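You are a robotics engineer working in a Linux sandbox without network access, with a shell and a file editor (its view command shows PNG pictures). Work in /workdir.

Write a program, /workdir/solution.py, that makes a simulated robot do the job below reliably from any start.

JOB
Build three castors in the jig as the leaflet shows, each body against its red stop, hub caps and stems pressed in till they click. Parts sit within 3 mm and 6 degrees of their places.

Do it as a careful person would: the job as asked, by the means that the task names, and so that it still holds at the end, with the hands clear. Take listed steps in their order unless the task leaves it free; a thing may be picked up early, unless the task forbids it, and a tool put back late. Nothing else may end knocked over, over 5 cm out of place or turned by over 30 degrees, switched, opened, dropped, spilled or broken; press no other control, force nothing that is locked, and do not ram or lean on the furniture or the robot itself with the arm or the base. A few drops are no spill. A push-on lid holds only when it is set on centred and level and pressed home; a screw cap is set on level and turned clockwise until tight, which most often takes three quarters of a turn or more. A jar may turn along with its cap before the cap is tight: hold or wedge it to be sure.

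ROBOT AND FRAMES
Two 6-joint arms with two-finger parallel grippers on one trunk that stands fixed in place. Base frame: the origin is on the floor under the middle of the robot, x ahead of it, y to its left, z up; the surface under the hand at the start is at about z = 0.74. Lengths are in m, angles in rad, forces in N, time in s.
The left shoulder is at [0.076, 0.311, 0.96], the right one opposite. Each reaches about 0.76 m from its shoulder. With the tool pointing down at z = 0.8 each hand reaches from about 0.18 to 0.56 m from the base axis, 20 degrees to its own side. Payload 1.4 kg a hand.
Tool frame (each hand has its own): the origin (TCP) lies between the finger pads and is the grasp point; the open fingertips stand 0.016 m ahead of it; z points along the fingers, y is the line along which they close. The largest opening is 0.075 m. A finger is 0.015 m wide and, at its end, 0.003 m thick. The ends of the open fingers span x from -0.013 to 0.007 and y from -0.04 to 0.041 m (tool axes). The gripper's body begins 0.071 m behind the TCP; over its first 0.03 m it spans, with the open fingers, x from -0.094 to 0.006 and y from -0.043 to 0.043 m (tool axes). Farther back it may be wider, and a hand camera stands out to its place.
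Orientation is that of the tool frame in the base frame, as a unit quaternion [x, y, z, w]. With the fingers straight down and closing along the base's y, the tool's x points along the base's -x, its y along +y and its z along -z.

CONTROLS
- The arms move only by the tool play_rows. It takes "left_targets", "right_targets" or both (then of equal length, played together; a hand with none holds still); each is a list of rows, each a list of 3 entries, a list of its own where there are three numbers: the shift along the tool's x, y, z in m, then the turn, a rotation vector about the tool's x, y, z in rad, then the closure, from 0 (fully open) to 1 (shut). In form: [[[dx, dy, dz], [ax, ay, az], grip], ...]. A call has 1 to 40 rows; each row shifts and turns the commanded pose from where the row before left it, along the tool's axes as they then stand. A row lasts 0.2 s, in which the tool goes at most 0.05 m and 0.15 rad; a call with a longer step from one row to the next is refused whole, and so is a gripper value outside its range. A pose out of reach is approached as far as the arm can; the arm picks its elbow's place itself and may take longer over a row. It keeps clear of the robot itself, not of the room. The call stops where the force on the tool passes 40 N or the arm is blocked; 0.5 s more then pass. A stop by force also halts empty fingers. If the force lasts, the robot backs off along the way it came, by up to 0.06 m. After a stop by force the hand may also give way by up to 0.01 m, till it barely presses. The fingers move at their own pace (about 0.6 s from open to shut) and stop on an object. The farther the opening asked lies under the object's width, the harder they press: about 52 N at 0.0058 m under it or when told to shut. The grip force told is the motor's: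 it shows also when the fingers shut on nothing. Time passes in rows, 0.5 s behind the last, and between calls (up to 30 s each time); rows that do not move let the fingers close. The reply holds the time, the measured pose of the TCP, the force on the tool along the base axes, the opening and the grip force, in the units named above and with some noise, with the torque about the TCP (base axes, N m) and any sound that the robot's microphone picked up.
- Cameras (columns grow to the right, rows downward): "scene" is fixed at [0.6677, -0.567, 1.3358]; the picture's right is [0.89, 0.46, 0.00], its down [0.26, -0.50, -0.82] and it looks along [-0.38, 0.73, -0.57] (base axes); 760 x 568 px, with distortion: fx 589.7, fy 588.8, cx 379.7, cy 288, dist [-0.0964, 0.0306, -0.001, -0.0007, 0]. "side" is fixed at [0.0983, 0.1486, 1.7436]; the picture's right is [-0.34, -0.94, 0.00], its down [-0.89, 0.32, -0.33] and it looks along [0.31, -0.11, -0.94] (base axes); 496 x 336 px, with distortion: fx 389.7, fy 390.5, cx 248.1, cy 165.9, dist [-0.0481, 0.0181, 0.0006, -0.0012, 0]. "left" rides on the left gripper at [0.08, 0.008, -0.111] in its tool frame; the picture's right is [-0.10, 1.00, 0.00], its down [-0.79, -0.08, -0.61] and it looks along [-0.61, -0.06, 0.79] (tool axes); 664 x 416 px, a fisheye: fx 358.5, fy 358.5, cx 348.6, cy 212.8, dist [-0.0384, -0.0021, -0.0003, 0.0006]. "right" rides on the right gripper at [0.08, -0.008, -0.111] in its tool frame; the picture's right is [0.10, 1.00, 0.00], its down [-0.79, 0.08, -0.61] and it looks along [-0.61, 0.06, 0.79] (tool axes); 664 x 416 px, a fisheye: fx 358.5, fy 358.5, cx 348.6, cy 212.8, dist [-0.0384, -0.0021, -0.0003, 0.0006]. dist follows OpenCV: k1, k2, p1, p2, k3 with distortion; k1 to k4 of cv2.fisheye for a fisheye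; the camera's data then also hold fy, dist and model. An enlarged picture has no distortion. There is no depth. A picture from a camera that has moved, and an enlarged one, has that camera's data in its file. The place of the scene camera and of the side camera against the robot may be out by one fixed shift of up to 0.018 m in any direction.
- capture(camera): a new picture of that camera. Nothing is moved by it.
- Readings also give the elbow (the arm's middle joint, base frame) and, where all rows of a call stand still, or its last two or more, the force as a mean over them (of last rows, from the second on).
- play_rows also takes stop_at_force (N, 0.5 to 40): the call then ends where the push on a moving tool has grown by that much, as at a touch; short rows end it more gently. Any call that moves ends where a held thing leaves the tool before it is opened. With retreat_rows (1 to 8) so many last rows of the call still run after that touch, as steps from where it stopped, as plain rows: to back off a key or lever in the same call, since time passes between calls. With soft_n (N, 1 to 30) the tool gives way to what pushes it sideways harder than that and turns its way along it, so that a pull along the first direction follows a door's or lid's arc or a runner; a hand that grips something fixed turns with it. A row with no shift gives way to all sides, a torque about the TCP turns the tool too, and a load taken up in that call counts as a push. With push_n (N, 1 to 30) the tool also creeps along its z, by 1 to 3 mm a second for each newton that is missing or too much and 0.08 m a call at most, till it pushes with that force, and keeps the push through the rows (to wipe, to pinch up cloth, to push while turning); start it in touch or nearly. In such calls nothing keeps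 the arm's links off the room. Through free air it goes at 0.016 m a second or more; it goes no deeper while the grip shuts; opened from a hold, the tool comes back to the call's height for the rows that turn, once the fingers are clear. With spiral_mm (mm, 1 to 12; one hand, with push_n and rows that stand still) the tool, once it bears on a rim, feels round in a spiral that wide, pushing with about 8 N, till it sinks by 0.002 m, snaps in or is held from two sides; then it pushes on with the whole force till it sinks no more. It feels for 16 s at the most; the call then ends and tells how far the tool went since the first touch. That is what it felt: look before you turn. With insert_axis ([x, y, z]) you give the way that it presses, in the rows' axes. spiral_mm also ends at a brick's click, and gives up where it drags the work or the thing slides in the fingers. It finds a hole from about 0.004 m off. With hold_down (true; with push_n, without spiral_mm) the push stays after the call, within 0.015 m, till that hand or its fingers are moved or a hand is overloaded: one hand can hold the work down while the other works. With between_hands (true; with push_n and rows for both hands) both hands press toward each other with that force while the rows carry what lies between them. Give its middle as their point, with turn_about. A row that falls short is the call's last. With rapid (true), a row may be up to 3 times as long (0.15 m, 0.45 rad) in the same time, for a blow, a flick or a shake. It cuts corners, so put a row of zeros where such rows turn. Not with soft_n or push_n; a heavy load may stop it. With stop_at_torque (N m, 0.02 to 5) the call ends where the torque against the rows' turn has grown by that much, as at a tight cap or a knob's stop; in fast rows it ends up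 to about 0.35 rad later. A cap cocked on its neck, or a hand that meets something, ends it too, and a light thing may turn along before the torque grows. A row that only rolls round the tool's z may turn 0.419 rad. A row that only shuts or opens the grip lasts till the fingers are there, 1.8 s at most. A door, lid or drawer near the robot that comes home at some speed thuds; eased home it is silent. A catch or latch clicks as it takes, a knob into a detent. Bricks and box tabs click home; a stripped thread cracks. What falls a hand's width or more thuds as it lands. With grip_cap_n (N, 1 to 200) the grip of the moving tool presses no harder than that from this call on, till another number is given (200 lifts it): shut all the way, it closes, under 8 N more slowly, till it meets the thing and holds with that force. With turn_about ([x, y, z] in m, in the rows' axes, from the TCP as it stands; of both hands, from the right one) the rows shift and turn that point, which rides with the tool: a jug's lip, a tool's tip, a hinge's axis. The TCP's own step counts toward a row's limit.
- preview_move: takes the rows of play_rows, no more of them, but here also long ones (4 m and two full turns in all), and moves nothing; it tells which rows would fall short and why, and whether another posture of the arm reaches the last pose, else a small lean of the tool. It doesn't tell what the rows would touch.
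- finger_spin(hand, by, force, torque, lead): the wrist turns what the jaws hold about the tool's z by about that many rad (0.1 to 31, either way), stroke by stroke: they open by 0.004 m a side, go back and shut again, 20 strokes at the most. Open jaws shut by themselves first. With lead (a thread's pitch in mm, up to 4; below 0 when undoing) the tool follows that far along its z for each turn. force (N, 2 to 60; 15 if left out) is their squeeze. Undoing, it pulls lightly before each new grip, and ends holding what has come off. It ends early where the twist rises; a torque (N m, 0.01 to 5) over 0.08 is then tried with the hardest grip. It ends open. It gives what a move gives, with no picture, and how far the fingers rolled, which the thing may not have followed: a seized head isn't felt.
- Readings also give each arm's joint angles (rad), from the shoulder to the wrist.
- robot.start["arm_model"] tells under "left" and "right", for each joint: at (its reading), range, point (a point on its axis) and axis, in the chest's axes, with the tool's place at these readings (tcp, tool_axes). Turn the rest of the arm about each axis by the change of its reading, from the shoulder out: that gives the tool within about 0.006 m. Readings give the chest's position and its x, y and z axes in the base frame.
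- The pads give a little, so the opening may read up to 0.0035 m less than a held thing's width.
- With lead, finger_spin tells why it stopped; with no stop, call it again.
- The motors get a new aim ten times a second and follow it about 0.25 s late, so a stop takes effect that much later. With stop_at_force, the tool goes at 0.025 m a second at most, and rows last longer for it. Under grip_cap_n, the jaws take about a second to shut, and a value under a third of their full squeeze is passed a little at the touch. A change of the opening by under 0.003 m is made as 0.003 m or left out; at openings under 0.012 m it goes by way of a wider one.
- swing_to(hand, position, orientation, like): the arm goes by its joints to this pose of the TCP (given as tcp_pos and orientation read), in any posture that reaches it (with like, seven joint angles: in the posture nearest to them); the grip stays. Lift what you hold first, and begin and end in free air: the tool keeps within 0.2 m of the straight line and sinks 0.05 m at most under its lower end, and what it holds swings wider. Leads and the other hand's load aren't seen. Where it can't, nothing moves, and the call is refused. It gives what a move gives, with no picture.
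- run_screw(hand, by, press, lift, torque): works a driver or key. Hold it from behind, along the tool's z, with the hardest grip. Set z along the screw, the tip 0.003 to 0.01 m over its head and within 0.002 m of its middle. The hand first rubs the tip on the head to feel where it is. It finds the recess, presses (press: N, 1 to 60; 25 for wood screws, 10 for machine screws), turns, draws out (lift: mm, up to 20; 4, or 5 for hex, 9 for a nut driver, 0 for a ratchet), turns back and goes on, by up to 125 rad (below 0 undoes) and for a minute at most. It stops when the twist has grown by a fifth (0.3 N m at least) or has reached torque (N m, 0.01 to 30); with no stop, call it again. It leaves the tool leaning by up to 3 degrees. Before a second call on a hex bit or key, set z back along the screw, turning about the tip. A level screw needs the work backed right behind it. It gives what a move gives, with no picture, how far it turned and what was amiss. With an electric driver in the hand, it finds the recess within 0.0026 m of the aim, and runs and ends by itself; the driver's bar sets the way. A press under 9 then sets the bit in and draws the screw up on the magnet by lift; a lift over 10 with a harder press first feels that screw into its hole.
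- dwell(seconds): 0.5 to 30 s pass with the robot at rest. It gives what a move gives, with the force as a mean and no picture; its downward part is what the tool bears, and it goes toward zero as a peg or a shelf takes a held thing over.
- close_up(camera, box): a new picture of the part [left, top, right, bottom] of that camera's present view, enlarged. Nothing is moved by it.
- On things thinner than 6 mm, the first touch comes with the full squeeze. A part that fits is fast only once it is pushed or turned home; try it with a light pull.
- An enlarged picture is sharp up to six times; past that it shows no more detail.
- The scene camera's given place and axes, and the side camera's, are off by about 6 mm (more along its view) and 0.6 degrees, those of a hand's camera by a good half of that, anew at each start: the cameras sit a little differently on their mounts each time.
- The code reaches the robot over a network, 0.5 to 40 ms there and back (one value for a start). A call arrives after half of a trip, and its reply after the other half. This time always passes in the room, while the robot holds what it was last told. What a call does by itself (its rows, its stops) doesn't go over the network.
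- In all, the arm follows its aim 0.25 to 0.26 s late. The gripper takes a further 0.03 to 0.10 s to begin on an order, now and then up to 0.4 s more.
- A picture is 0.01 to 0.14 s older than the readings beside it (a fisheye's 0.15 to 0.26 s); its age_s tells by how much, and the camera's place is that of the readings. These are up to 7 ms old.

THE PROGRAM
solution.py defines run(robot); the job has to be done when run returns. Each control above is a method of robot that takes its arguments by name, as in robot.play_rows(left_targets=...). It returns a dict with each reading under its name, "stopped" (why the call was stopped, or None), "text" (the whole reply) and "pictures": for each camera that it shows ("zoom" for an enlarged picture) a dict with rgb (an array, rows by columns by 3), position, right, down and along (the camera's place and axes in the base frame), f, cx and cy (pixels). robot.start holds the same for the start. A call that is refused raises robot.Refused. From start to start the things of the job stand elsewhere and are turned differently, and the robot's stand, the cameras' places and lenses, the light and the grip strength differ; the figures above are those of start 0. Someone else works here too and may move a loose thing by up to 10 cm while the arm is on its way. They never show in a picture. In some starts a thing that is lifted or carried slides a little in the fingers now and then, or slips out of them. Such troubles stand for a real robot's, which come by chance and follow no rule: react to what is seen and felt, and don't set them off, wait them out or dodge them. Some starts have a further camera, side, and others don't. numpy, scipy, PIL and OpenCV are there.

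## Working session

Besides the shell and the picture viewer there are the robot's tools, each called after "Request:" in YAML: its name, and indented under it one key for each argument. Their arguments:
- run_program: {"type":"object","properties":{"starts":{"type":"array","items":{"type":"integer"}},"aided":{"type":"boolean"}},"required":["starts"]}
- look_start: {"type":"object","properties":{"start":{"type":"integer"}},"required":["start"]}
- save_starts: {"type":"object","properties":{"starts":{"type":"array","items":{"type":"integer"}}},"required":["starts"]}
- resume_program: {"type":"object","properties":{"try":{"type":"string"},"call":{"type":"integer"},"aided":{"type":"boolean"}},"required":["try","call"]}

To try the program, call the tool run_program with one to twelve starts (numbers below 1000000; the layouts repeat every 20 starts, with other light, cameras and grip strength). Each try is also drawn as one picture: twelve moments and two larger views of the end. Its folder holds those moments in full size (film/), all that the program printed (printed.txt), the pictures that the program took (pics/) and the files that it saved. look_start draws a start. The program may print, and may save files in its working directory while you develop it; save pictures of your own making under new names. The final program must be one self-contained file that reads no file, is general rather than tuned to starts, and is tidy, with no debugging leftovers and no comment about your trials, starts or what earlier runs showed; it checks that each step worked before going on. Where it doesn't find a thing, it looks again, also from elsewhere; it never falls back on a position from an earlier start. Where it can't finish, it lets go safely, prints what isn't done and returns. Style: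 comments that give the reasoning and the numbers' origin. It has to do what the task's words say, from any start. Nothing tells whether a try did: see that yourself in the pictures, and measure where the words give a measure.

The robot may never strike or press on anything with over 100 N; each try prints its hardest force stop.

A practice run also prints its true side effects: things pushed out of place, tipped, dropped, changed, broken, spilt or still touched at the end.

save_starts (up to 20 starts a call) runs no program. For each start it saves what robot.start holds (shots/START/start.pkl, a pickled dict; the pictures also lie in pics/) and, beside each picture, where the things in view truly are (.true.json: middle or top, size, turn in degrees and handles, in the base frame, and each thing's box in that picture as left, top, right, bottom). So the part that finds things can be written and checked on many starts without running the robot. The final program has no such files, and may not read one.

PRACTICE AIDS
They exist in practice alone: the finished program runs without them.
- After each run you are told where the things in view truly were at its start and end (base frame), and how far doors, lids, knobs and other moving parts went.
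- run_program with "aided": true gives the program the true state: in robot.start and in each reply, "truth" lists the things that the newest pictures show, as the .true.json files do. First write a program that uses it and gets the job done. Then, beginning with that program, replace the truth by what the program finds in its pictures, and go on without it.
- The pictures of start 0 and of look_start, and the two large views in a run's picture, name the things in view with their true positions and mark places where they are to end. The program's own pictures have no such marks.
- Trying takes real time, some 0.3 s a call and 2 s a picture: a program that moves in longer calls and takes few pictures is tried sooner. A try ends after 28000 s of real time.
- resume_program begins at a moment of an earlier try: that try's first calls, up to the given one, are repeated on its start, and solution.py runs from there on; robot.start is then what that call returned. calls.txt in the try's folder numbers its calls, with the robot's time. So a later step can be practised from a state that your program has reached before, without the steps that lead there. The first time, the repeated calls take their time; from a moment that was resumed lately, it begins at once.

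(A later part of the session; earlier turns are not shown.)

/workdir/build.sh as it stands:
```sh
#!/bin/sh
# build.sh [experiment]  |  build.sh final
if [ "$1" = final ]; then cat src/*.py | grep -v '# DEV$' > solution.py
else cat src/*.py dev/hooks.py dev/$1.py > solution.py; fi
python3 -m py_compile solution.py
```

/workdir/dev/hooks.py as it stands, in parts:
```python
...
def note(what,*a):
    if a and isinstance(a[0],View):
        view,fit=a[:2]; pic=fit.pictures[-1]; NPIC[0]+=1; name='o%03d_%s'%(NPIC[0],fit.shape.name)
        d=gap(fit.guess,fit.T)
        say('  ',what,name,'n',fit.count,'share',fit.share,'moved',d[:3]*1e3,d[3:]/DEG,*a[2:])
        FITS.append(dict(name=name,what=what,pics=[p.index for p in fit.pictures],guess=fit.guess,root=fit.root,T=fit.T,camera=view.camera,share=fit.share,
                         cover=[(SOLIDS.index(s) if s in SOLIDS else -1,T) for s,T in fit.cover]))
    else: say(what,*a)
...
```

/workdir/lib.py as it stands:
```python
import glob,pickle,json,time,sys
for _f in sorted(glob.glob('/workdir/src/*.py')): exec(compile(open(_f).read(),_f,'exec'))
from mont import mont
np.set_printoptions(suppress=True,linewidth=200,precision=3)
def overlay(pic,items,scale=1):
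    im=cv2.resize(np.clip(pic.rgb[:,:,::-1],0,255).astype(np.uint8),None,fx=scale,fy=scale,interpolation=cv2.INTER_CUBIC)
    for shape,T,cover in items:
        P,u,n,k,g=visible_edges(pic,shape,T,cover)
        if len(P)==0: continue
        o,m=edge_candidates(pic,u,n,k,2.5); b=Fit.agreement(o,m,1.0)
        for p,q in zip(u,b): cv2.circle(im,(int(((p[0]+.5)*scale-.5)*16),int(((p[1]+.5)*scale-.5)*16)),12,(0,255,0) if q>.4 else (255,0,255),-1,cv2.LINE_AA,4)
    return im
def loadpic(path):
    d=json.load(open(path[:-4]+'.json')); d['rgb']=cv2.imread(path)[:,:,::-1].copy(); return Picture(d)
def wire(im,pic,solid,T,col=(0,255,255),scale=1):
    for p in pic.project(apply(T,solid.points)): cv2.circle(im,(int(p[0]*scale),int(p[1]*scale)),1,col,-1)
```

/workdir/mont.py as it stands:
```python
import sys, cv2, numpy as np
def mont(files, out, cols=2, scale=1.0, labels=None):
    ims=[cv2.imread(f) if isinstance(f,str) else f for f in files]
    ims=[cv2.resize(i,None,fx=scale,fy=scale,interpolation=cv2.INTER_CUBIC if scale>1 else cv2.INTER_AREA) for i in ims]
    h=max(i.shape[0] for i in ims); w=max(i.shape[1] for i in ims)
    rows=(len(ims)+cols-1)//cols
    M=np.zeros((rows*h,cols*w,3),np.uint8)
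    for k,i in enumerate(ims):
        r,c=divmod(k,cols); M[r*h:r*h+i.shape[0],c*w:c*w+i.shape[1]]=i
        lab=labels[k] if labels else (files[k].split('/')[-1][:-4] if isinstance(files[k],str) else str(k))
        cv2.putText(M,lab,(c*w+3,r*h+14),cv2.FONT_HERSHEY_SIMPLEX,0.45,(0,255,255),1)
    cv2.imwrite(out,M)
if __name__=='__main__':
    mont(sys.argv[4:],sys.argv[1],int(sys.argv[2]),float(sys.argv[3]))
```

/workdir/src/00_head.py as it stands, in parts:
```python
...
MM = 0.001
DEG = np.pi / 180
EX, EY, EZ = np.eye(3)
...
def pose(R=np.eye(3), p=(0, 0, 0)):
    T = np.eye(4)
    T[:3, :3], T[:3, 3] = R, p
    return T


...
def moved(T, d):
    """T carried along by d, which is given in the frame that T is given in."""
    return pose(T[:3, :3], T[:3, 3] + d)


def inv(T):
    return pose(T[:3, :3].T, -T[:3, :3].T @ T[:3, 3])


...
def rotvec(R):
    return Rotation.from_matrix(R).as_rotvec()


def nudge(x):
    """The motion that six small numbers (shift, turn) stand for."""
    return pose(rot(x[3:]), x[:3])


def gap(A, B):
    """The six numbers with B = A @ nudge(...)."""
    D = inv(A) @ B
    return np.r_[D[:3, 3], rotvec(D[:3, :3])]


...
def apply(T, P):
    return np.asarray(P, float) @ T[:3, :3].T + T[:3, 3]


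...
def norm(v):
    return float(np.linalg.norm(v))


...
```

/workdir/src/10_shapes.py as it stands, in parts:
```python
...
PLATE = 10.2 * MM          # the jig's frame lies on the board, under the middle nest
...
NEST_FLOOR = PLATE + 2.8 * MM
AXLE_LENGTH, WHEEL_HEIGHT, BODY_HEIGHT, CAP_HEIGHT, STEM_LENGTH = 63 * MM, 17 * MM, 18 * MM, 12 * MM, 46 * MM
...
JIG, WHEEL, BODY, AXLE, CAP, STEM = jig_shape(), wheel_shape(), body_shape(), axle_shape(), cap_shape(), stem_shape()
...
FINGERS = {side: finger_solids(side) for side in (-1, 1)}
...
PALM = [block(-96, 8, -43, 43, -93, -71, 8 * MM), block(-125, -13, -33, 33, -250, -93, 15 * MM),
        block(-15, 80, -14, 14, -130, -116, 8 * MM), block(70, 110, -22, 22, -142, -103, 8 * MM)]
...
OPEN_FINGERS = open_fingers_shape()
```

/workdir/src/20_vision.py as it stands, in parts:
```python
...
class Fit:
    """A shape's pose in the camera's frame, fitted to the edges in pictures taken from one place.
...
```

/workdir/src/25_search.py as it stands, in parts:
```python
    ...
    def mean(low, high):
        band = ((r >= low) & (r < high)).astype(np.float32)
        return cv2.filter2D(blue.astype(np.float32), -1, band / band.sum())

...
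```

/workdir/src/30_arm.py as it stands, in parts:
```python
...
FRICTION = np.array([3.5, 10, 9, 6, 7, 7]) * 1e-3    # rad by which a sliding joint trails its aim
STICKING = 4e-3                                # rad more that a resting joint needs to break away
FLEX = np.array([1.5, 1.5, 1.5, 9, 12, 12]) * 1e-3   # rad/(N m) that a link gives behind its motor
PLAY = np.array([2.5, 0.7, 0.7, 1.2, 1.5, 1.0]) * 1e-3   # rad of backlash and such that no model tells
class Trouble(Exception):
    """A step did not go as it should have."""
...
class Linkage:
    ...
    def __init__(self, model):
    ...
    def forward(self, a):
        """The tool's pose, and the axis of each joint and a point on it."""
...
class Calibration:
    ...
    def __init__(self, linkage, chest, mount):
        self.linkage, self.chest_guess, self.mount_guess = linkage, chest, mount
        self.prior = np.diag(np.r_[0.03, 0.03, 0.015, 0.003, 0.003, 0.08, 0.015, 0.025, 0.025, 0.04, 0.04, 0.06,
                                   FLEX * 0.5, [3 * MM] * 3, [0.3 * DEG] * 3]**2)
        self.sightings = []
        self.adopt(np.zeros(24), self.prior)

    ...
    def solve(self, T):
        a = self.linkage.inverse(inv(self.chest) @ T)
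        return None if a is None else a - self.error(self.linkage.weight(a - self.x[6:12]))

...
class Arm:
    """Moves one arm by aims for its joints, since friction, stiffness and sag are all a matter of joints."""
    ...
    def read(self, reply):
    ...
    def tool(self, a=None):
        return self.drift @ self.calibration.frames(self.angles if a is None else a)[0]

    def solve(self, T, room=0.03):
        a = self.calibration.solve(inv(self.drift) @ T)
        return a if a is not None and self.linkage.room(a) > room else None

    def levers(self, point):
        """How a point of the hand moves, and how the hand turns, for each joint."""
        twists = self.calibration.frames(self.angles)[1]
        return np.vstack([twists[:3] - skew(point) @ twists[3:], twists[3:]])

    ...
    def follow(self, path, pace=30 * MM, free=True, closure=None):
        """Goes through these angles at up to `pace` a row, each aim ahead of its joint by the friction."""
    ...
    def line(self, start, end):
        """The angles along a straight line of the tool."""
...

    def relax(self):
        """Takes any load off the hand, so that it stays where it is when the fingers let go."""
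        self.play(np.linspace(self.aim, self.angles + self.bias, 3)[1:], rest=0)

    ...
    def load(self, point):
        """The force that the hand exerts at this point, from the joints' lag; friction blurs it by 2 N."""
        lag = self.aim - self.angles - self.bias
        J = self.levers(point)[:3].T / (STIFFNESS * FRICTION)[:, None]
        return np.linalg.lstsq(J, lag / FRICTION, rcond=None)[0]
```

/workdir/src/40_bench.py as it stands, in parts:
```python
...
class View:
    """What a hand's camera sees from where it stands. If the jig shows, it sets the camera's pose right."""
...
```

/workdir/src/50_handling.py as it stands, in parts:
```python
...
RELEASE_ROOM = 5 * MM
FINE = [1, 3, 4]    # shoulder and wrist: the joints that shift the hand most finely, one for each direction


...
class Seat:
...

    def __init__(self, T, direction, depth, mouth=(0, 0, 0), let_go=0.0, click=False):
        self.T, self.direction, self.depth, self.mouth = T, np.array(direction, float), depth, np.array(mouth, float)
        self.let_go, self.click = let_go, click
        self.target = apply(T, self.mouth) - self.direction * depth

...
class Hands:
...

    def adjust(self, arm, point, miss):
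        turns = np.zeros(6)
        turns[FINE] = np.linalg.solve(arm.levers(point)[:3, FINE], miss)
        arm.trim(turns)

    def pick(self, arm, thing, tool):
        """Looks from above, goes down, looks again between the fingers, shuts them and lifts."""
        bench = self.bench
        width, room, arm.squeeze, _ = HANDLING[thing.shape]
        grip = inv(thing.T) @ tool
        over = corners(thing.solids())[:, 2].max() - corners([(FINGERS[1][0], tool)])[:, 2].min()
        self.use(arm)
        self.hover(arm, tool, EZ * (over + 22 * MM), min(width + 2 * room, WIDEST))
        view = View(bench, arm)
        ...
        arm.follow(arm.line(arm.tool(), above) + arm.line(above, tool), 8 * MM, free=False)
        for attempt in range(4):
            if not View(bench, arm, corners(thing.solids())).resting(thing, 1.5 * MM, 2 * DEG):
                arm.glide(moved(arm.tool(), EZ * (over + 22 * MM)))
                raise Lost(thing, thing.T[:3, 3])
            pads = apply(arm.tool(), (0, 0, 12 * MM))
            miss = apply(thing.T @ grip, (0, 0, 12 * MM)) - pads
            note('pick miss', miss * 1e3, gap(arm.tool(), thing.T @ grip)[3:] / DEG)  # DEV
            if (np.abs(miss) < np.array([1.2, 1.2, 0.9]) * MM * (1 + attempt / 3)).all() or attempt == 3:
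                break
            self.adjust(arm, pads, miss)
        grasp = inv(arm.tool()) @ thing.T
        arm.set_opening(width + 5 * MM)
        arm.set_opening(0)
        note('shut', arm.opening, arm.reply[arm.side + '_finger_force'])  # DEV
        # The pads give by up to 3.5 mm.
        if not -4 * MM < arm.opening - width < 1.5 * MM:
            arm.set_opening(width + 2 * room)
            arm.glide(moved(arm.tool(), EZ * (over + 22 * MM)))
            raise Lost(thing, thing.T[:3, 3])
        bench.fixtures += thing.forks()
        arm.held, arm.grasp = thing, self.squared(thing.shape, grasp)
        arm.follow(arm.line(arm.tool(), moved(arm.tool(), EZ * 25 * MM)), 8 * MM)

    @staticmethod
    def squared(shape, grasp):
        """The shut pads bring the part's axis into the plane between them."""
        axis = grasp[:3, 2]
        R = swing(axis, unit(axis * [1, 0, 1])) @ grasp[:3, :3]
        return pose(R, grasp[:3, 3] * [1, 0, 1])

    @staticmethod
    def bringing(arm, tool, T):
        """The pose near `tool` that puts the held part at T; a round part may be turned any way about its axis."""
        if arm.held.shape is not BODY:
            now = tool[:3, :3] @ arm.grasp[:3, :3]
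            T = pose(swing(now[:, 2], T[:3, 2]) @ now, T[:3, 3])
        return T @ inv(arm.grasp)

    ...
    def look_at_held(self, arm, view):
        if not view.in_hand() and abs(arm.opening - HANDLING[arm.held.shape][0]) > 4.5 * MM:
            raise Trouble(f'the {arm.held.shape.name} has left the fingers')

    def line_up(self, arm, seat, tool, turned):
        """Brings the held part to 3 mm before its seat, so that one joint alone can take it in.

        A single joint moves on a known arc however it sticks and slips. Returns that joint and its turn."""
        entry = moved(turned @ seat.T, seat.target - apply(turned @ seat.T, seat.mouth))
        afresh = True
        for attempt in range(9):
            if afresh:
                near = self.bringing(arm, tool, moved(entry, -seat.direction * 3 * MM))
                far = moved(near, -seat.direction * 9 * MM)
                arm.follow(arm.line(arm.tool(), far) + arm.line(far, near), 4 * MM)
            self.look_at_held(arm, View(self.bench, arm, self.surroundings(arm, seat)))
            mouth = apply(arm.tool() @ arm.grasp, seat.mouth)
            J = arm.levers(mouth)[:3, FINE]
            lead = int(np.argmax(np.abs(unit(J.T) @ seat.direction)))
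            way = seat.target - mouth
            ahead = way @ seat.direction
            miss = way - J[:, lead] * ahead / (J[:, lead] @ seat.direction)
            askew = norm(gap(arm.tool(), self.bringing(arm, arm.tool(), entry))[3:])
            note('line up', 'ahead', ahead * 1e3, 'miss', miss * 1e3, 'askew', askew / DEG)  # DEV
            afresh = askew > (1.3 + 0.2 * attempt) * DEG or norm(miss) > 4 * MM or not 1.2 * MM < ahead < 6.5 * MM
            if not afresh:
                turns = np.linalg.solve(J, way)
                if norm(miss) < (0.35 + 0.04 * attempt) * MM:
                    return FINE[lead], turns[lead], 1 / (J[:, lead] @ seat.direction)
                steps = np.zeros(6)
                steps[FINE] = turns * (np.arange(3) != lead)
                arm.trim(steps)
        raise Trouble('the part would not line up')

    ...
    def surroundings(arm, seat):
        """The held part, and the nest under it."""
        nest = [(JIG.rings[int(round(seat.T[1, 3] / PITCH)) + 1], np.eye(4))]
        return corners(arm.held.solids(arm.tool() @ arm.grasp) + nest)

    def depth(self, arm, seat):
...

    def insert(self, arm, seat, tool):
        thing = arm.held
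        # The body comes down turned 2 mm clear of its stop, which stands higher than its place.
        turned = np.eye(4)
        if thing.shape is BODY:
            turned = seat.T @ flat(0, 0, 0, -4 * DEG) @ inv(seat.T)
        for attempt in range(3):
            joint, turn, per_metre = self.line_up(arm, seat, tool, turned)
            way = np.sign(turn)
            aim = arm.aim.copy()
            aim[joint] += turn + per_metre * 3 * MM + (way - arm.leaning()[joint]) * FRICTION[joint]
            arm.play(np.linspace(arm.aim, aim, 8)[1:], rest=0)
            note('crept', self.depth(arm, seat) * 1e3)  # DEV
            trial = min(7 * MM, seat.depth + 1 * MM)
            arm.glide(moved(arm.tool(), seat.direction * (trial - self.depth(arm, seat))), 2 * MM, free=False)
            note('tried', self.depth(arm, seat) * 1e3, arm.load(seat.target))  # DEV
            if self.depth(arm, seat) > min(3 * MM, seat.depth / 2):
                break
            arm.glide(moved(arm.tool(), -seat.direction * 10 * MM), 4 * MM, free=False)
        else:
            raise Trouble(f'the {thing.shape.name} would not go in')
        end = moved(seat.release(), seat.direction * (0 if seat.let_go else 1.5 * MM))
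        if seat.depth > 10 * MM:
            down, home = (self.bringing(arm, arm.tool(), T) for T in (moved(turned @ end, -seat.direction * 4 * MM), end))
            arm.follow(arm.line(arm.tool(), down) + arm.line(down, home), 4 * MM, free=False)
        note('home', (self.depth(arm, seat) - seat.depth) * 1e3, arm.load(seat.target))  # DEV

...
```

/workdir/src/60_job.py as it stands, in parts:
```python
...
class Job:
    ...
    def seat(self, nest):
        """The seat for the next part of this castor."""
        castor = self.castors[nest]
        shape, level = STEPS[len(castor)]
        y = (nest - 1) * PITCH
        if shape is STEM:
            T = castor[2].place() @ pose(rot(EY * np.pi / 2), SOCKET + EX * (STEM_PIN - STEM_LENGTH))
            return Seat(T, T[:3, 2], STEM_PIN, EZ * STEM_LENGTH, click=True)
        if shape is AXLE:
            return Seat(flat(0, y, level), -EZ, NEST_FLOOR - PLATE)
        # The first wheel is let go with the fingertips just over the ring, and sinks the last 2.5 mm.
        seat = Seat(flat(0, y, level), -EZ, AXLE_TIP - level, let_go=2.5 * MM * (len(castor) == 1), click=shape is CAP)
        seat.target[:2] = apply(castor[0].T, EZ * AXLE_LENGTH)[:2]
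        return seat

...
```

```bash
cd /workdir && cat > p6.py <<'EOF'
import numpy as np,sys
np.set_printoptions(precision=2,suppress=True,linewidth=200,formatter={'float':lambda x:'%5.2f'%x})
E=np.array([[float(x) for x in l.split()[2:]] for l in open(sys.argv[1]+'/log.txt') if ' E ' in l])
for k in np.unique(E[:,0]):
    e=E[E[:,0]==k]; print(int(k),len(e),'mean',e[:,1:4].mean(0),'sd',e[:,1:4].std(0),'lat p50/p90',np.percentile(np.hypot(e[:,1],e[:,2]),[50,90]),'jm',e[:,4:10].mean(0),'jsd',e[:,4:10].std(0))
print(E[::40,10:])
EOF
python3 p6.py runs/013_start0; tail -3 runs/013_start0/log.txt
```

```text
0 9 mean [-0.13  0.17 -0.62] sd [ 0.67  0.81  0.90] lat p50/p90 [ 0.69  1.74] jm [-0.53  2.46 -1.80  2.07  1.54 -1.26] jsd [ 1.59  3.53  6.19  5.98  2.48  3.12]
1 36 mean [-0.22 -0.04 -0.10] sd [ 0.71  0.85  0.89] lat p50/p90 [ 0.77  1.84] jm [-0.31  0.06 -0.05  0.37 -0.23 -0.71] jsd [ 1.61  2.44  4.66  4.18  4.02  2.80]
2 36 mean [-0.22  0.00 -0.14] sd [ 0.77  0.71  1.09] lat p50/p90 [ 0.80  1.63] jm [-0.05  0.29 -0.03  0.37 -0.37  0.07] jsd [ 1.42  2.29  4.23  3.59  3.17  3.07]
3 36 mean [-0.17  0.09 -0.01] sd [ 0.43  0.35  0.85] lat p50/p90 [ 0.55  0.80] jm [ 0.04 -0.17  0.17  0.13 -0.05 -0.01] jsd [ 0.68  2.15  3.35  2.81  0.45  0.54]
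4 36 mean [-0.31  0.17 -0.74] sd [ 0.79  0.83  1.06] lat p50/p90 [ 1.03  1.81] jm [-0.28  1.56  0.16 -0.13  1.36  0.93] jsd [ 1.42  2.28  3.68  3.75  3.81  2.87]
5 36 mean [ 0.00  0.10 -0.49] sd [ 0.99  0.67  1.01] lat p50/p90 [ 0.72  1.61] jm [ 0.23  0.83  0.75 -1.58 -0.16 -0.57] jsd [ 1.20  1.76  4.38  3.33  2.79  2.60]
6 36 mean [ 0.02 -0.02 -0.43] sd [ 0.94  0.55  1.21] lat p50/p90 [ 0.82  1.43] jm [-0.41  0.62  0.93 -2.18  0.77 -0.09] jsd [ 1.18  2.02  4.79  4.66  2.65  2.53]
[[-2.69 -10.00 -8.43 -5.60 -7.00 -7.00  3.50 12.41  8.82  6.00  7.84  5.26]
 [-3.17 -13.77 -8.43 -8.00 -7.00 -7.00  3.50 11.50  6.34  6.00  9.31  5.26]
 [-3.17 -15.15 -6.74 -12.44 -6.31 -5.00  2.91 10.02 10.95  5.55  9.31  5.26]
 [-3.52 -16.37 -6.74 -20.23 -6.31 -5.00  2.91  6.53 16.56  5.55  9.78  5.26]
 [-3.52 -18.59 -2.74 -18.94 -8.82 -4.46  4.58  5.63 15.61  1.55  9.78  5.26]
 [-3.11 -19.57  0.86 -26.71 -9.22 -4.46  4.38  1.41 21.89 -1.46  9.10  5.26]]
239 E 2 -0.16 -0.10 -0.75 1.22 3.15 -2.07 1.72 -4.04 -0.97 -3.11 -19.57 0.86 -26.93 -9.22 -4.46 4.38 -0.97 26.59 -1.46 9.10 5.26
240 E 3 -0.55 0.21 -0.91 0.25 -2.65 7.96 -7.39 0.08 -0.02 -3.11 -19.57 0.86 -26.93 -9.22 -4.46 4.38 -0.97 26.59 -1.46 9.10 5.26
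240 cpu 2.68
```

```bash
cd /workdir && cat > p5.py <<'EOF'
exec(open('lib.py').read())
np.set_printoptions(precision=1,formatter={'float':lambda x:'%5.1f'%x})
def series(folder,step):
    d=pickle.load(open(folder+'/rec.pkl','rb'))
    class R: pass
    r=R(); r.start=d['start']; a=Arm(r,'left'); out=[]; n=0
    for i,(name,kw,q) in enumerate(d['rec'],1):
        if name=='swing_to' and kw['hand']=='left': cmd=inv(a.chest)@pose(Rotation.from_quat(kw['orientation']).as_matrix(),kw['position'])
        if name=='play_rows' and 'left_targets' in kw:
            for row in kw['left_targets']: cmd=step(cmd,np.array(row[0]),np.array(row[1])); n+=1
            a.read(q); B=a.linkage.forward(a.angles)[0]
            out.append(np.r_[i,n,(B[:3,3]-cmd[:3,3])*1e3,rotvec(B[:3,:3]@cmd[:3,:3].T)*1e3])
    return np.array(out)
H={'plain':lambda T,s,t:T@nudge(np.r_[s,t]),
   'turn3':lambda T,s,t:T@nudge(np.r_[s,t.round(3)]),
   'turnfirst':lambda T,s,t:T@nudge(np.r_[0,0,0,t])@nudge(np.r_[s,0,0,0]),
   'half':lambda T,s,t:T@nudge(np.r_[0,0,0,t/2])@nudge(np.r_[s,t/2])}
if __name__=='__main__':
  for k,f in H.items():
    S=series('runs/013_start0',f); print(k)
    for part in np.array_split(S[4:],6): print('  ',part[-1,:2],part[:,2:].mean(0),part[:,2:].std(0))
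EOF
python3 p5.py
```

```text
plain
   [ 48.0 438.0] [  0.5  -0.9   4.9  -5.4  -5.4  -0.1] [  1.3   0.8   3.4   5.0   7.5   3.2]
   [ 87.0 875.0] [  0.2  -0.5   3.3  -2.4  -1.8  -1.4] [  0.8   0.9   4.0   6.1   7.2   3.4]
   [126.0 1240.0] [  0.8  -0.8   4.7  -1.6  -3.4  -2.1] [  1.2   0.8   2.8   4.0   7.4   2.9]
   [164.0 1618.0] [  0.7  -0.5   4.7   0.2  -1.5  -1.2] [  1.2   0.8   2.2   4.9   5.4   3.2]
   [202.0 1989.0] [  1.2  -0.3   5.0   3.3   0.9  -1.6] [  0.7   0.8   2.3   3.9   5.9   3.5]
   [240.0 2375.0] [  1.2  -0.3   4.6   4.3   2.8  -1.3] [  0.7   0.7   2.2   4.3   5.2   3.6]
turn3
   [ 48.0 438.0] [ -1.8  -1.9   5.2  -6.3  -4.9  -4.3] [  1.3   0.8   3.4   5.5   7.5   3.5]
   [ 87.0 875.0] [ -2.0  -1.5   3.6  -2.3   6.2   0.9] [  0.8   0.9   4.0   7.4   8.3   5.2]
   [126.0 1240.0] [ -1.5  -1.8   5.4  -0.3   9.7  -3.5] [  1.2   0.8   2.8   4.6   7.7   3.6]
   [164.0 1618.0] [ -1.1  -1.5   5.4   1.9  10.8   1.4] [  1.2   0.8   2.1   5.1   5.8   4.2]
   [202.0 1989.0] [ -1.4  -1.3   5.9   4.6  14.8   4.0] [  0.7   0.8   2.3   3.5   6.9   4.9]
   [240.0 2375.0] [ -0.8  -1.4   5.5   2.3  20.9   4.9] [  0.7   0.8   2.2   4.9   5.1   4.8]
turnfirst
   [ 48.0 438.0] [  2.1  -3.0   0.7  -5.4  -5.4  -0.1] [  3.4   1.5   3.3   5.0   7.5   3.2]
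   [ 87.0 875.0] [  7.5  -5.9  -2.0  -2.4  -1.8  -1.4] [  1.1   0.8   4.0   6.1   7.2   3.4]
   [126.0 1240.0] [ 13.7  -8.4  -1.6  -1.6  -3.4  -2.1] [  3.5   1.4   2.9   4.0   7.4   2.9]
   [164.0 1618.0] [ 19.9 -10.3  -3.0   0.2  -1.5  -1.2] [  1.3   0.9   2.2   4.9   5.4   3.2]
   [202.0 1989.0] [ 26.2 -11.2  -3.9   3.3   0.9  -1.6] [  3.2   0.8   2.4   3.9   5.9   3.5]
   [240.0 2375.0] [ 32.2 -12.1  -5.4   4.3   2.8  -1.3] [  1.1   0.8   2.1   4.3   5.2   3.6]
half
   [ 48.0 438.0] [  1.3  -1.9   2.8  -5.4  -5.4  -0.1] [  2.1   1.1   3.3   5.0   7.5   3.2]
   [ 87.0 875.0] [  3.8  -3.2   0.6  -2.4  -1.8  -1.4] [  0.9   0.8   4.0   6.1   7.2   3.4]
   [126.0 1240.0] [  7.2  -4.6   1.6  -1.6  -3.4  -2.1] [  2.0   1.0   2.8   4.0   7.4   2.9]
   [164.0 1618.0] [ 10.3  -5.4   0.8   0.2  -1.5  -1.2] [  1.2   0.8   2.2   4.9   5.4   3.2]
   [202.0 1989.0] [ 13.7  -5.7   0.6   3.3   0.9  -1.6] [  1.7   0.8   2.3   3.9   5.9   3.5]
   [240.0 2375.0] [ 16.7  -6.2  -0.4   4.3   2.8  -1.3] [  0.9   0.8   2.1   4.3   5.2   3.6]
```

```bash
cd /workdir && cat > p7.py <<'EOF'
exec(open('p5.py').read().split("if __name__")[0])
H={'plain':H['plain']}
for th in(1.5e-4,3e-4,5e-4,1e-3): H['dead%g'%th]=lambda T,s,t,th=th:T@nudge(np.r_[s,t*(norm(t)>th)])
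for th in(1.5e-4,3e-4): H['sdead%g'%th]=lambda T,s,t,th=th:T@nudge(np.r_[s*(norm(s)>th),t])
H['euler']=lambda T,s,t:T@pose(Rotation.from_euler('xyz',t).as_matrix(),s)
for k,f in H.items():
    S=series('runs/013_start0',f); print(k)
    print(np.array([part[:,2:].mean(0) for part in np.array_split(S[4:],9)])[[0,2,3,5,6,8]].T)
EOF
python3 p7.py
```

```text
plain
[[  0.6   0.0   0.8   0.8   1.2   1.2]
 [ -0.9  -0.3  -0.6  -0.6  -0.3  -0.3]
 [  4.4   2.4   4.5   5.1   5.3   4.8]
 [ -4.6  -1.5  -1.6  -0.4   3.8   3.8]
 [ -5.0  -0.3  -3.1  -2.0  -0.5   3.0]
 [  0.0  -1.1  -2.0  -1.5  -2.3  -2.1]]
dead0.00015
[[  0.6   0.1   0.7   0.9   0.8   1.4]
 [ -0.9  -0.4  -0.5  -0.7  -0.2  -0.5]
 [  4.4   2.4   4.7   5.4   6.0   5.5]
 [ -4.1   1.2   1.5   4.5   9.4  10.4]
 [ -4.2   3.5   1.9   6.4   9.9  17.5]
 [  0.1  -0.3  -1.2   0.2  -0.4  -0.1]]
dead0.0003
[[  0.6   0.1   0.7   0.9   0.8   1.3]
 [ -0.9  -0.4  -0.5  -0.7  -0.2  -0.6]
 [  4.4   2.4   4.8   5.4   6.2   5.6]
 [ -4.0   1.6   2.3   5.7  10.8  11.3]
 [ -4.2   3.7   1.9   5.8   9.0  16.3]
 [  0.1  -0.1  -1.1   0.4  -0.2  -0.6]]
dead0.0005
[[  0.6   0.0   0.4   0.7   0.4   0.9]
 [ -0.9  -0.4  -0.5  -0.8  -0.1  -0.6]
 [  4.4   2.5   5.1   5.7   6.8   6.2]
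 [ -3.0   4.1   4.9   9.7  14.0  13.8]
 [ -5.0   4.0   2.0   5.0   8.0  14.7]
 [  0.9   1.6   0.5   3.1   2.4   0.4]]
dead0.001
[[  0.6   0.0   0.7   0.6   0.8   0.4]
 [ -1.0  -0.5  -0.3  -0.9   0.1  -0.6]
 [  4.5   2.6   5.6   6.3   7.8   7.3]
 [ -3.9   6.9  10.6  14.1  18.9  20.6]
 [ -5.6  -3.1 -10.4 -11.9 -11.4  -2.3]
 [  0.7   1.9   0.9   7.2   3.8  -4.5]]
sdead0.00015
[[  0.7   0.2   1.2   1.1   1.5   1.4]
 [ -1.0  -0.4  -0.8  -0.8  -0.5  -0.1]
 [  4.3   1.3   2.9   3.0   2.9   1.7]
 [ -4.6  -1.5  -1.6  -0.4   3.8   3.8]
 [ -5.0  -0.3  -3.1  -2.0  -0.5   3.0]
 [  0.0  -1.1  -2.0  -1.5  -2.3  -2.1]]
sdead0.0003
[[  0.8   0.9   1.6   1.5   2.6   1.9]
 [ -1.3  -1.1  -1.8  -1.2  -1.2  -0.8]
 [  4.0  -1.9  -1.5  -4.9  -7.1 -12.1]
 [ -4.6  -1.5  -1.6  -0.4   3.8   3.8]
 [ -5.0  -0.3  -3.1  -2.0  -0.5   3.0]
 [  0.0  -1.1  -2.0  -1.5  -2.3  -2.1]]
euler
[[  0.6   0.0   0.5   0.5   0.4   0.5]
 [ -0.9  -0.3  -0.7  -0.6  -0.5  -0.3]
 [  4.4   2.4   4.2   4.7   4.6   4.0]
 [ -5.9  -4.7  -5.2  -5.2  -1.1  -1.6]
 [ -4.9   0.4  -2.4  -1.1   0.4   3.8]
 [  1.0   1.7   1.6   3.6   3.3   4.3]]
```

```bash
cd /workdir && python3 - <<'EOF'
s=open('src/30_arm.py').read()
s=s.replace("STICKING = 4e-3                                # rad more that a resting joint needs to break away\n","")
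s=s.replace('''    def relax(self):''','''    def steer(self, point, *steps):
        """The angles that shift a point of the hand by each of these short steps, with the last two
        joints left alone: asked for a mere few mrad, they would stick and then jump by a millimetre."""
        links = np.array([[1, 0, 0], [0, 1, 0], [0, 0, 1], [0, -1, -1], [0, 0, 0], [0, 0, 0]])
        J = self.levers(point)[:3] @ links
        return [self.angles + links @ np.linalg.solve(J, step) for step in steps]

    def relax(self):''')
open('src/30_arm.py','w').write(s)

s=open('src/50_handling.py').read()
s=s.replace("FINE = [1, 3, 4]    # shoulder and wrist: the joints that shift the hand most finely, one for each direction\n","")
old=s[s.index("    def adjust(self, arm, point, miss):"):s.index("    def pick(self, arm, thing, tool):")]
s=s.replace(old,'')
s=s.replace("            self.adjust(arm, pads, miss)\n","            arm.follow(arm.steer(pads, miss + EZ * 6 * MM, miss), 3 * MM, free=False)\n")
s=s.replace("np.array([1.2, 1.2, 0.9]) * MM * (1 + attempt / 3)","np.array([1.4, 1.4, 1.0]) * MM * (1 + attempt / 3)")
old=s[s.index("    def line_up(self, arm, seat, tool, turned):"):s.index("    @staticmethod\n    def surroundings")]
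new='''    def line_up(self, arm, seat, tool, turned):
        """Brings the held part to 3 mm before its seat. Returns its mouth and by how much that still misses.

        An approach lands within about 0.8 mm, differently each time; it is repeated until one lands well."""
        entry = moved(turned @ seat.T, seat.target - apply(turned @ seat.T, seat.mouth))
        near = self.bringing(arm, tool, moved(entry, -seat.direction * 3 * MM))
        far = moved(near, -seat.direction * 9 * MM)
        path = arm.line(arm.tool(), far) + arm.line(far, near)
        for attempt in range(12):
            arm.follow(path, 4 * MM)
            self.look_at_held(arm, View(self.bench, arm, self.surroundings(arm, seat)))
            mouth = apply(arm.tool() @ arm.grasp, seat.mouth)
            ahead = (seat.target - mouth) @ seat.direction
            miss = seat.target - mouth - seat.direction * ahead
            askew = norm(gap(arm.tool(), self.bringing(arm, arm.tool(), entry))[3:])
            note('line up', 'ahead', ahead * 1e3, 'miss', miss * 1e3, 'askew', askew / DEG)  # DEV
            if askew > (1.2 + 0.15 * attempt) * DEG or norm(miss) > 4 * MM:
                near = self.bringing(arm, arm.tool(), moved(entry, -seat.direction * 3 * MM))
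                far = moved(near, -seat.direction * 9 * MM)
                path = arm.line(arm.tool(), far) + arm.line(far, near)
            elif norm(miss) < seat.capture * (0.45 + 0.04 * attempt) and ahead < 7 * MM:
                return mouth, miss
            else:
                way = 0.85 * miss + seat.direction * (ahead - 3 * MM)
                path = arm.steer(mouth, way - seat.direction * 8 * MM, way)
        raise Trouble(f'the {arm.held.shape.name} would not line up')

'''
s=s.replace(old,new)
old=s[s.index("            joint, turn, per_metre = self.line_up"):s.index("            note('tried'")]
new='''            mouth, miss = self.line_up(arm, seat, tool, turned)
            trial = min(7 * MM, seat.depth + 2 * MM)
            arm.follow(arm.steer(mouth, 0.4 * miss + seat.direction * (trial - self.depth(arm, seat))), 1.2 * MM, free=False)
'''
s=s.replace(old,new)
s=s.replace("""    def __init__(self, T, direction, depth, mouth=(0, 0, 0), let_go=0.0, click=False):""","""    def __init__(self, T, direction, depth, capture, mouth=(0, 0, 0), let_go=0.0, click=False):""")
s=s.replace("        self.let_go, self.click = let_go, click\n","        self.capture, self.let_go, self.click = capture, let_go, click\n")
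open('src/50_handling.py','w').write(s)
s=open('src/60_job.py').read()
s=s.replace("STEM_PIN, EZ * STEM_LENGTH, click=True)","STEM_PIN, 1.25 * MM, EZ * STEM_LENGTH, click=True)")
s=s.replace("-EZ, NEST_FLOOR - PLATE)","-EZ, NEST_FLOOR - PLATE, 1.5 * MM)")
s=s.replace("AXLE_TIP - level, let_go=","AXLE_TIP - level, (2 if shape is WHEEL else 1.4) * MM, let_go=")
open('src/60_job.py','w').write(s)
EOF
./build.sh x1
```

```text
(no output)
```

Request:
run_program:
  starts: [0]

```text
start 0: the program ran to its end; ended at 238 s after 141 calls; force stops 0; side effects: none; picture: runs/014_start0/film.png
truly, at the start (base frame, m): castor axle middle [0.306, 0.005, 0.78], turned -144.0 degrees; castor wheel middle [0.35, 0.415, 0.757], turned -90.0 degrees; castor wheel middle [0.35, 0.335, 0.757], turned -90.0 degrees; castor body middle [0.36, -0.062, 0.758], turned -90.0 degrees; castor axle middle [0.307, -0.147, 0.78], turned -175.0 degrees; castor wheel middle [0.43, 0.415, 0.757], turned -90.0 degrees; castor wheel middle [0.43, 0.335, 0.757], turned -90.0 degrees; castor body middle [0.45, -0.062, 0.758], turned -90.0 degrees; castor axle middle [0.528, -0.153, 0.78], turned -54.0 degrees; castor wheel middle [0.51, 0.415, 0.757], turned -90.0 degrees; castor wheel middle [0.51, 0.335, 0.757], turned -90.0 degrees; castor body middle [0.54, -0.062, 0.758], turned -90.0 degrees; hub cap middle [0.6, 0.19, 0.755], turned -90.0 degrees; castor stem middle [0.592, 0.406, 0.766], turned -90.0 degrees; hub cap middle [0.6, 0.13, 0.755], turned -90.0 degrees; castor stem middle [0.592, 0.351, 0.766], turned -90.0 degrees
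truly, at the end (base frame, m): castor axle middle [0.469, 0.145, 0.79], turned -125.0 degrees; castor wheel middle [0.35, 0.415, 0.757], turned -90.0 degrees; castor wheel middle [0.469, 0.145, 0.77], turned -151.0 degrees; castor body middle [0.459, 0.138, 0.788], turned -90.0 degrees; castor axle middle [0.307, -0.147, 0.78], turned -175.0 degrees; castor wheel middle [0.43, 0.415, 0.757], turned -90.0 degrees; castor wheel middle [0.469, 0.145, 0.805], turned -114.0 degrees; castor body middle [0.45, -0.062, 0.758], turned -90.0 degrees; castor axle middle [0.528, -0.153, 0.78], turned -54.0 degrees; castor wheel middle [0.51, 0.415, 0.757], turned -90.0 degrees; castor wheel middle [0.51, 0.335, 0.757], turned -90.0 degrees; castor body middle [0.54, -0.062, 0.758], turned -90.0 degrees; hub cap middle [0.6, 0.19, 0.755], turned -90.0 degrees; castor stem middle [0.592, 0.406, 0.766], turned -90.0 degrees; hub cap middle [0.6, 0.13, 0.755], turned -90.0 degrees; castor stem middle [0.592, 0.351, 0.766], turned -90.0 degrees
Traceback (most recent call last):
  File "solution.py", line 1587, in run
    try: main(r)
         ~~~~^^^
  File "solution.py", line 1605, in main
    for t in (ax[0],wh[0],bo[0],wh[2],ca[0],st[0]): job.bring(t,1)
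                                                    ~~~~~~~~~^^^^^
  File "solution.py", line 1538, in bring
    return self.fit_part(thing, nest, way)
           ~~~~~~~~~~~~~^^^^^^^^^^^^^^^^^^
  File "solution.py", line 1477, in fit_part
    hands.pick(arm, thing, take)
    ~~~~~~~~~~^^^^^^^^^^^^^^^^^^
  File "solution.py", line 1251, in pick
    raise Lost(thing, thing.T[:3, 3])
<run_path>.Lost: a cap is not where it was
```

```bash
cd /workdir && R=$(ls -d runs/* | tail -1); echo $R; grep -v ' jig o' $R/log.txt | cut -c1-170 | tail -n +4 | head -150
```

```text
runs/014_start0
 16    fingers o008_fingers n 232 share 0.91 moved [-2.85 -0.28  0.53] [ 0.27 -0.28  0.18] [-0.73 -1.2  -2.16  5.26  5.21  0.15]
 24 left bias [-0.19 -1.86  0.58 -1.38  0.24 -1.65] cal [  5.23  -1.89  -1.84  -0.94  -1.59 -12.03  -0.   -27.09   3.25   3.06  30.83 -40.34   0.     0.2    0.11  -2.14  
 24 right bias [ 0.83  1.39 -2.87  2.84 -1.59 -0.22] cal [ 13.43   4.18   1.98   0.22  -2.67  -8.43  -1.37 -23.1   21.15   6.7   13.66  49.98   0.     0.08   0.04  -0.71 
 24 direct axle [-164. -140.    0.] (np.float64(0.07961445418092968), 'left')
 26    fit o015_axle n 85 share 0.82 moved [ 0.6  -1.13 -0.25] [-0.32  0.19 -0.01]
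 27    fit o017_axle n 203 share 0.69 moved [0.3  0.42 0.29] [-0.42 -0.05 -0.07]
 29    fit o019_axle n 115 share 0.78 moved [-0.5  -1.13  1.87] [-0.78  0.23 -0.06]
 29 pick miss [-0.61  1.33 -1.02] [ 0.44 -0.04 -0.2 ]
 31    fit o021_axle n 115 share 0.76 moved [1.02 1.07 1.84] [-0.69  0.25  0.04]
 31 pick miss [ 0.48  1.18 -0.47] [ 0.23  0.12 -0.03]
 33 shut 0.01 33.60
 37    held o024_axle n 133 share 0.73 moved [ 0.4  -0.26  1.25] [-0.11  0.02  0.  ]
 39    held o026_axle n 79 share 0.82 moved [0.08 0.   0.05] [-0.1  -0.13  0.  ]
 39 line up ahead 4.30 miss [-0.49 -1.19  0.  ] askew 0.48
 41    held o028_axle n 80 share 0.80 moved [ 0.1  -0.19 -0.4 ] [ 0.37  0.13 -0.01]
 41 line up ahead 2.46 miss [-0.71 -0.07  0.  ] askew 0.28
 42 tried 3.71 [ 0.44 -0.35 -2.92]
 42 home 0.91 [ 0.44 -0.35 -2.92]
 47    fit o031_axle n 203 share 0.69 moved [ 0.25  0.06 -1.24] [-0.05 -0.25 -0.  ]
 47 SEATED axle [ 0.25  0.06 -1.24] [-0.05 -0.25 -0.  ]
 47    fit o032_axle n 203 share 0.69 moved [-0.05  0.22 -0.66] [-0.12 -0.38 -0.01]
 47    fit o033_axle n 203 share 0.69 moved [-0.01  0.   -0.65] [-0.12 -0.38 -0.01]
 47 direct wheel [-120.  190.    0.] (np.float64(0.21110635946219622), 'left')
 49    fit o035_wheel n 127 share 0.63 moved [-0.24 -0.01  0.05] [-0.14  0.04 -0.  ]
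 50    fit o037_wheel n 283 share 0.52 moved [-0.63  0.7   1.55] [ 0.39 -0.18  0.15]
 52    fit o039_wheel n 159 share 0.54 moved [2.01 0.31 0.73] [ 0.27 -0.18  0.01]
 52 pick miss [ 0.58 -0.55  0.16] [0.09 0.03 0.09]
 54 shut 0.05 30.80
 58    held o042_wheel n 257 share 0.57 moved [-0.36  0.14  0.53] [0.16 0.21 0.01]
 58    fit o043_axle n 138 share 0.78 moved [-0.37 -0.03 -0.2 ] [-0.1   0.23 -0.01]
 58 bearer [-0.42  0.19 10.  ] -0.02
 60    held o045_wheel n 144 share 0.57 moved [-0.02  0.04  0.12] [0.01 0.02 0.  ]
 60 line up ahead 1.77 miss [1.58 0.4  0.  ] askew 0.64
 62    held o047_wheel n 144 share 0.58 moved [ 0.03  0.02 -0.02] [ 0.   -0.07  0.  ]
 62 line up ahead 2.78 miss [0.51 1.44 0.  ] askew 0.36
 64    held o049_wheel n 144 share 0.58 moved [ 0.03 -0.04 -0.09] [-0.02  0.02 -0.  ]
 64 line up ahead 3.69 miss [-0.5   0.41  0.  ] askew 0.36
 65 tried 5.93 [ 0.32  0.04 -2.81]
 66 home -4.62 [ 0.48  0.1  -3.07]
 71    fit o052_wheel n 210 share 0.54 moved [-0.31  0.66  0.06] [ 0.06 -0.19  0.  ]
 71 SEATED wheel [-0.31  0.66  0.06] [ 0.06 -0.19  0.  ]
 71    fit o053_wheel n 210 share 0.54 moved [-0.3   0.62  0.01] [ 0.02 -0.15  0.01]
 71    fit o054_axle n 104 share 0.70 moved [-0.03  0.45  0.  ] [0.01 0.01 0.  ]
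 71 direct body [-100. -200.    0.] (np.float64(1.2729064122927638), 'right')
 74    fit o056_body n 135 share 0.90 moved [-0.42  0.14 -0.7 ] [ 0.05 -0.16 -0.57]
 75    fit o058_body n 330 share 0.71 moved [-0.34 -0.82 -0.14] [-0.09 -0.32  0.  ]
 77    fit o060_body n 191 share 0.67 moved [0.14 3.11 0.25] [ 0.06 -0.16  0.24]
 77 pick miss [2.53 0.46 1.8 ] [-0.13 -0.35  0.01]
 79    fit o062_body n 192 share 0.67 moved [ 0.52 -1.03  0.03] [ 0.1  -0.07 -0.21]
 79 pick miss [1.19 0.17 0.13] [-0.26 -0.5   0.03]
 81 shut 0.04 35.90
 85    held o065_body n 295 share 0.60 moved [-0.2   0.13  0.01] [0.45 0.59 0.67]
 85    fit o066_axle n 62 share 0.81 moved [ 0.08 -1.01  0.05] [ 0.16 -0.07 -0.01]
 85 bearer [-0.37 -0.36 10.25] -0.02
 87    held o068_body n 177 share 0.64 moved [-0.36 -0.37  0.27] [-0.43 -0.15  0.42]
 87 line up ahead -0.69 miss [1.83 1.25 0.  ] askew 1.19
 89    held o070_body n 176 share 0.64 moved [-0.01 -0.01  0.05] [ 0.04 -0.07  0.04]
 89 line up ahead -0.55 miss [2.3  1.31 0.  ] askew 1.36
 91    held o072_body n 177 share 0.59 moved [ 0.13  0.19 -0.1 ] [ 0.46  0.1  -0.19]
 91 line up ahead -2.37 miss [ 1.5  -0.59  0.  ] askew 0.50
 93    held o074_body n 176 share 0.67 moved [-0.11 -0.19  0.1 ] [-0.4  -0.19  0.19]
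 93 line up ahead 3.20 miss [1.93 0.07 0.  ] askew 0.41
 95    held o076_body n 176 share 0.67 moved [0.   0.03 0.  ] [-0.01 -0.03 -0.01]
 95 line up ahead 2.12 miss [1.67 0.48 0.  ] askew 0.76
 97    held o078_body n 176 share 0.64 moved [-0.01 -0.02  0.01] [0.01 0.01 0.  ]
 97 line up ahead 0.47 miss [1.41 1.21 0.  ] askew 1.05
 99    held o080_body n 176 share 0.66 moved [ 0.03  0.01 -0.01] [-0.   -0.03 -0.01]
 99 line up ahead 1.49 miss [0.8  0.83 0.  ] askew 1.33
101    held o082_body n 176 share 0.65 moved [ 0.    0.   -0.01] [-0.01 -0.02  0.  ]
101 line up ahead 0.93 miss [0.29 0.49 0.  ] askew 1.58
102 tried 11.57 [ 0.35  0.43 -1.03]
103 home 0.49 [ 0.54  0.57 -1.33]
108    fit o085_body n 252 share 0.59 moved [-0.11  0.46 -1.09] [-0.57  0.29  0.45]
108 SEATED body [-0.11  0.46 -1.09] [-0.57  0.29  0.45]
108    fit o086_body n 252 share 0.59 moved [-0.13  0.46 -1.03] [-0.51  0.3   0.47]
108    fit o087_axle n 74 share 0.64 moved [-0.36 -0.65  0.04] [ 0.34  0.01 -0.01]
108 direct wheel [-40. 190.   0.] (np.float64(0.38792504776694364), 'left')
111    fit o089_wheel n 128 share 0.65 moved [-0.34  0.38 -0.1 ] [-0.05  0.08 -0.01]
112    fit o091_wheel n 286 share 0.52 moved [-0.42  0.56  1.13] [0.14 0.16 0.09]
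114    fit o093_wheel n 160 share 0.60 moved [ 0.67 -1.3   0.84] [ 0.16  0.31 -0.05]
114 pick miss [-0.48  0.19 -0.71] [-0.22 -0.1  -0.19]
116 shut 0.05 30.30
120    held o096_wheel n 260 share 0.60 moved [2.43 0.18 2.61] [ 0.05 -0.2   0.  ]
120    fit o097_axle n 63 share 0.59 moved [ 0.16  0.82 -0.13] [-0.18  0.03 -0.01]
120 bearer [-0.57 -0.19 10.07] -0.04
122    held o099_wheel n 146 share 0.60 moved [-0.06  0.06  0.15] [0.04 0.03 0.01]
122 line up ahead 3.50 miss [2.05 0.02 0.  ] askew 0.16
124    held o101_wheel n 147 share 0.61 moved [ 0.05 -0.02 -0.04] [-0.04 -0.06 -0.  ]
124 line up ahead 3.38 miss [1.26 0.43 0.  ] askew 0.15
126    held o103_wheel n 146 share 0.62 moved [ 0.02 -0.01 -0.1 ] [ 0.01  0.07 -0.  ]
126 line up ahead 3.19 miss [0.17 1.32 0.  ] askew 0.28
128    held o105_wheel n 147 share 0.62 moved [ 0.04 -0.02 -0.03] [-0.05 -0.05 -0.  ]
128 line up ahead 3.78 miss [-0.26  0.52  0.  ] askew 0.34
129 tried 7.74 [ 0.42 -0.07 -2.42]
130 home 0.03 [ 0.79 -0.06 -3.53]
135    fit o108_wheel n 282 share 0.56 moved [-0.14  0.39  0.16] [-0.01 -0.05  0.01]
135 SEATED wheel [-0.14  0.39  0.16] [-0.01 -0.05  0.01]
135    fit o109_wheel n 282 share 0.56 moved [-0.11  0.38  0.13] [-0.01 -0.09  0.01]
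135    fit o110_axle n 43 share 0.64 moved [ 0.25  0.41 -0.04] [-0.06  0.05 -0.  ]
135 direct cap [130.  45.   0.] (np.float64(0.2829820635184018), 'left')
137    fit o112_cap n 59 share 0.89 moved [ 2.    1.24 -4.2 ] [0.08 0.83 0.01]
138    fit o114_cap n 168 share 0.60 moved [-0.14  0.36 -3.74] [0.3  1.25 0.03]
140    fit o116_cap n 110 share 0.39 moved [ 0.75 -0.11 -3.34] [0.13 1.02 0.01]
141 Traceback (most recent call last):
  File "solution.py", line 1587, in run
    try: main(r)
         ~~~~^^^
  File "solution.py", line 1605, in main
    for t in (ax[0],wh[0],bo[0],wh[2],ca[0],st[0]): job.bring(t,1)
                                                    ~~~~~~~~~^^^^^
  File "solution.py", line 1538, in bring
    return self.fit_part(thing, nest, way)
           ~~~~~~~~~~~~~^^^^^^^^^^^^^^^^^^
  File "solution.py", line 1477, in fit_part
    hands.pick(arm, thing, take)
    ~~~~~~~~~~^^^^^^^^^^^^^^^^^^
  File "solution.py", line 1251, in pick
    raise Lost(thing, thing.T[:3, 3])
<run_path>.Lost: a cap is not where it was

141 cpu 9.03
```

```bash
cd /workdir && cat > ov.py <<'EOF'
"""ov.py run cols size fitnumber[:picindex]... -> tmp/ov.png"""
exec(open('/workdir/lib.py').read())
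SOLIDS=[s for sh in (JIG,WHEEL,BODY,AXLE,CAP,STEM) for s in sh.solids]+JIG.rings+FINGERS[-1]+FINGERS[1]+PALM
SH={s.name:s for s in (JIG,WHEEL,BODY,AXLE,CAP,STEM,OPEN_FINGERS)}
def load(run):
    d=pickle.load(open(run+'/rec.pkl','rb'))
    files=sorted(f for f in glob.glob(run+'/pics/*.png') if not f.split('/')[-1].startswith('000'))
    idx=[p['index'] for n,kw,q in d['rec'] for p in q['pictures'].values()]
    assert len(files)==len(idx),(len(files),len(idx))
    d['file']=dict(zip(idx,files)); d['fit']={int(f['name'][1:].split('_')[0]):f for f in d['fits']}
    return d
def cover_of(f): return [(SOLIDS[i],T) for i,T in f['cover'] if i>=0]
def shape_of(f): return SH[f['name'].split('_')[1]]
def refit(d,k): f=d['fit'][k]; return Fit([loadpic(d['file'][i]) for i in f['pics']],shape_of(f),f['guess'],f['root'],cover_of(f))
if __name__=='__main__':
    d=load(sys.argv[1]); ims=[]; labs=[]; size=int(sys.argv[3])
    for a in sys.argv[4:]:
        raw=a.endswith('r'); a=a.rstrip('r'); k,*p=a.split(':'); f=d['fit'][int(k)]
        pic=loadpic(d['file'][f['pics'][int(p[0]) if p else -1]])
        im=overlay(pic,[] if raw else [(shape_of(f),f['T'],cover_of(f))],size/max(pic.rgb.shape[:2]))
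        ims.append(im); labs.append('%s %.2f'%(f['name'],f['share']))
    mont(ims,'tmp/ov.png',int(sys.argv[2]),1,labs)
EOF
grep -E 'o11[1-6]' runs/014_start0/log.txt; python3 ov.py runs/014_start0 3 520 112 114 116 108 85 31
```

```text
137    jig o111_jig n 0 share 0.00 moved [0. 0. 0.] [0. 0. 0.]
137    fit o112_cap n 59 share 0.89 moved [ 2.    1.24 -4.2 ] [0.08 0.83 0.01]
138    jig o113_jig n 0 share 0.00 moved [0. 0. 0.] [0. 0. 0.]
138    fit o114_cap n 168 share 0.60 moved [-0.14  0.36 -3.74] [0.3  1.25 0.03]
140    jig o115_jig n 0 share 0.00 moved [0. 0. 0.] [0. 0. 0.]
140    fit o116_cap n 110 share 0.39 moved [ 0.75 -0.11 -3.34] [0.13 1.02 0.01]
```

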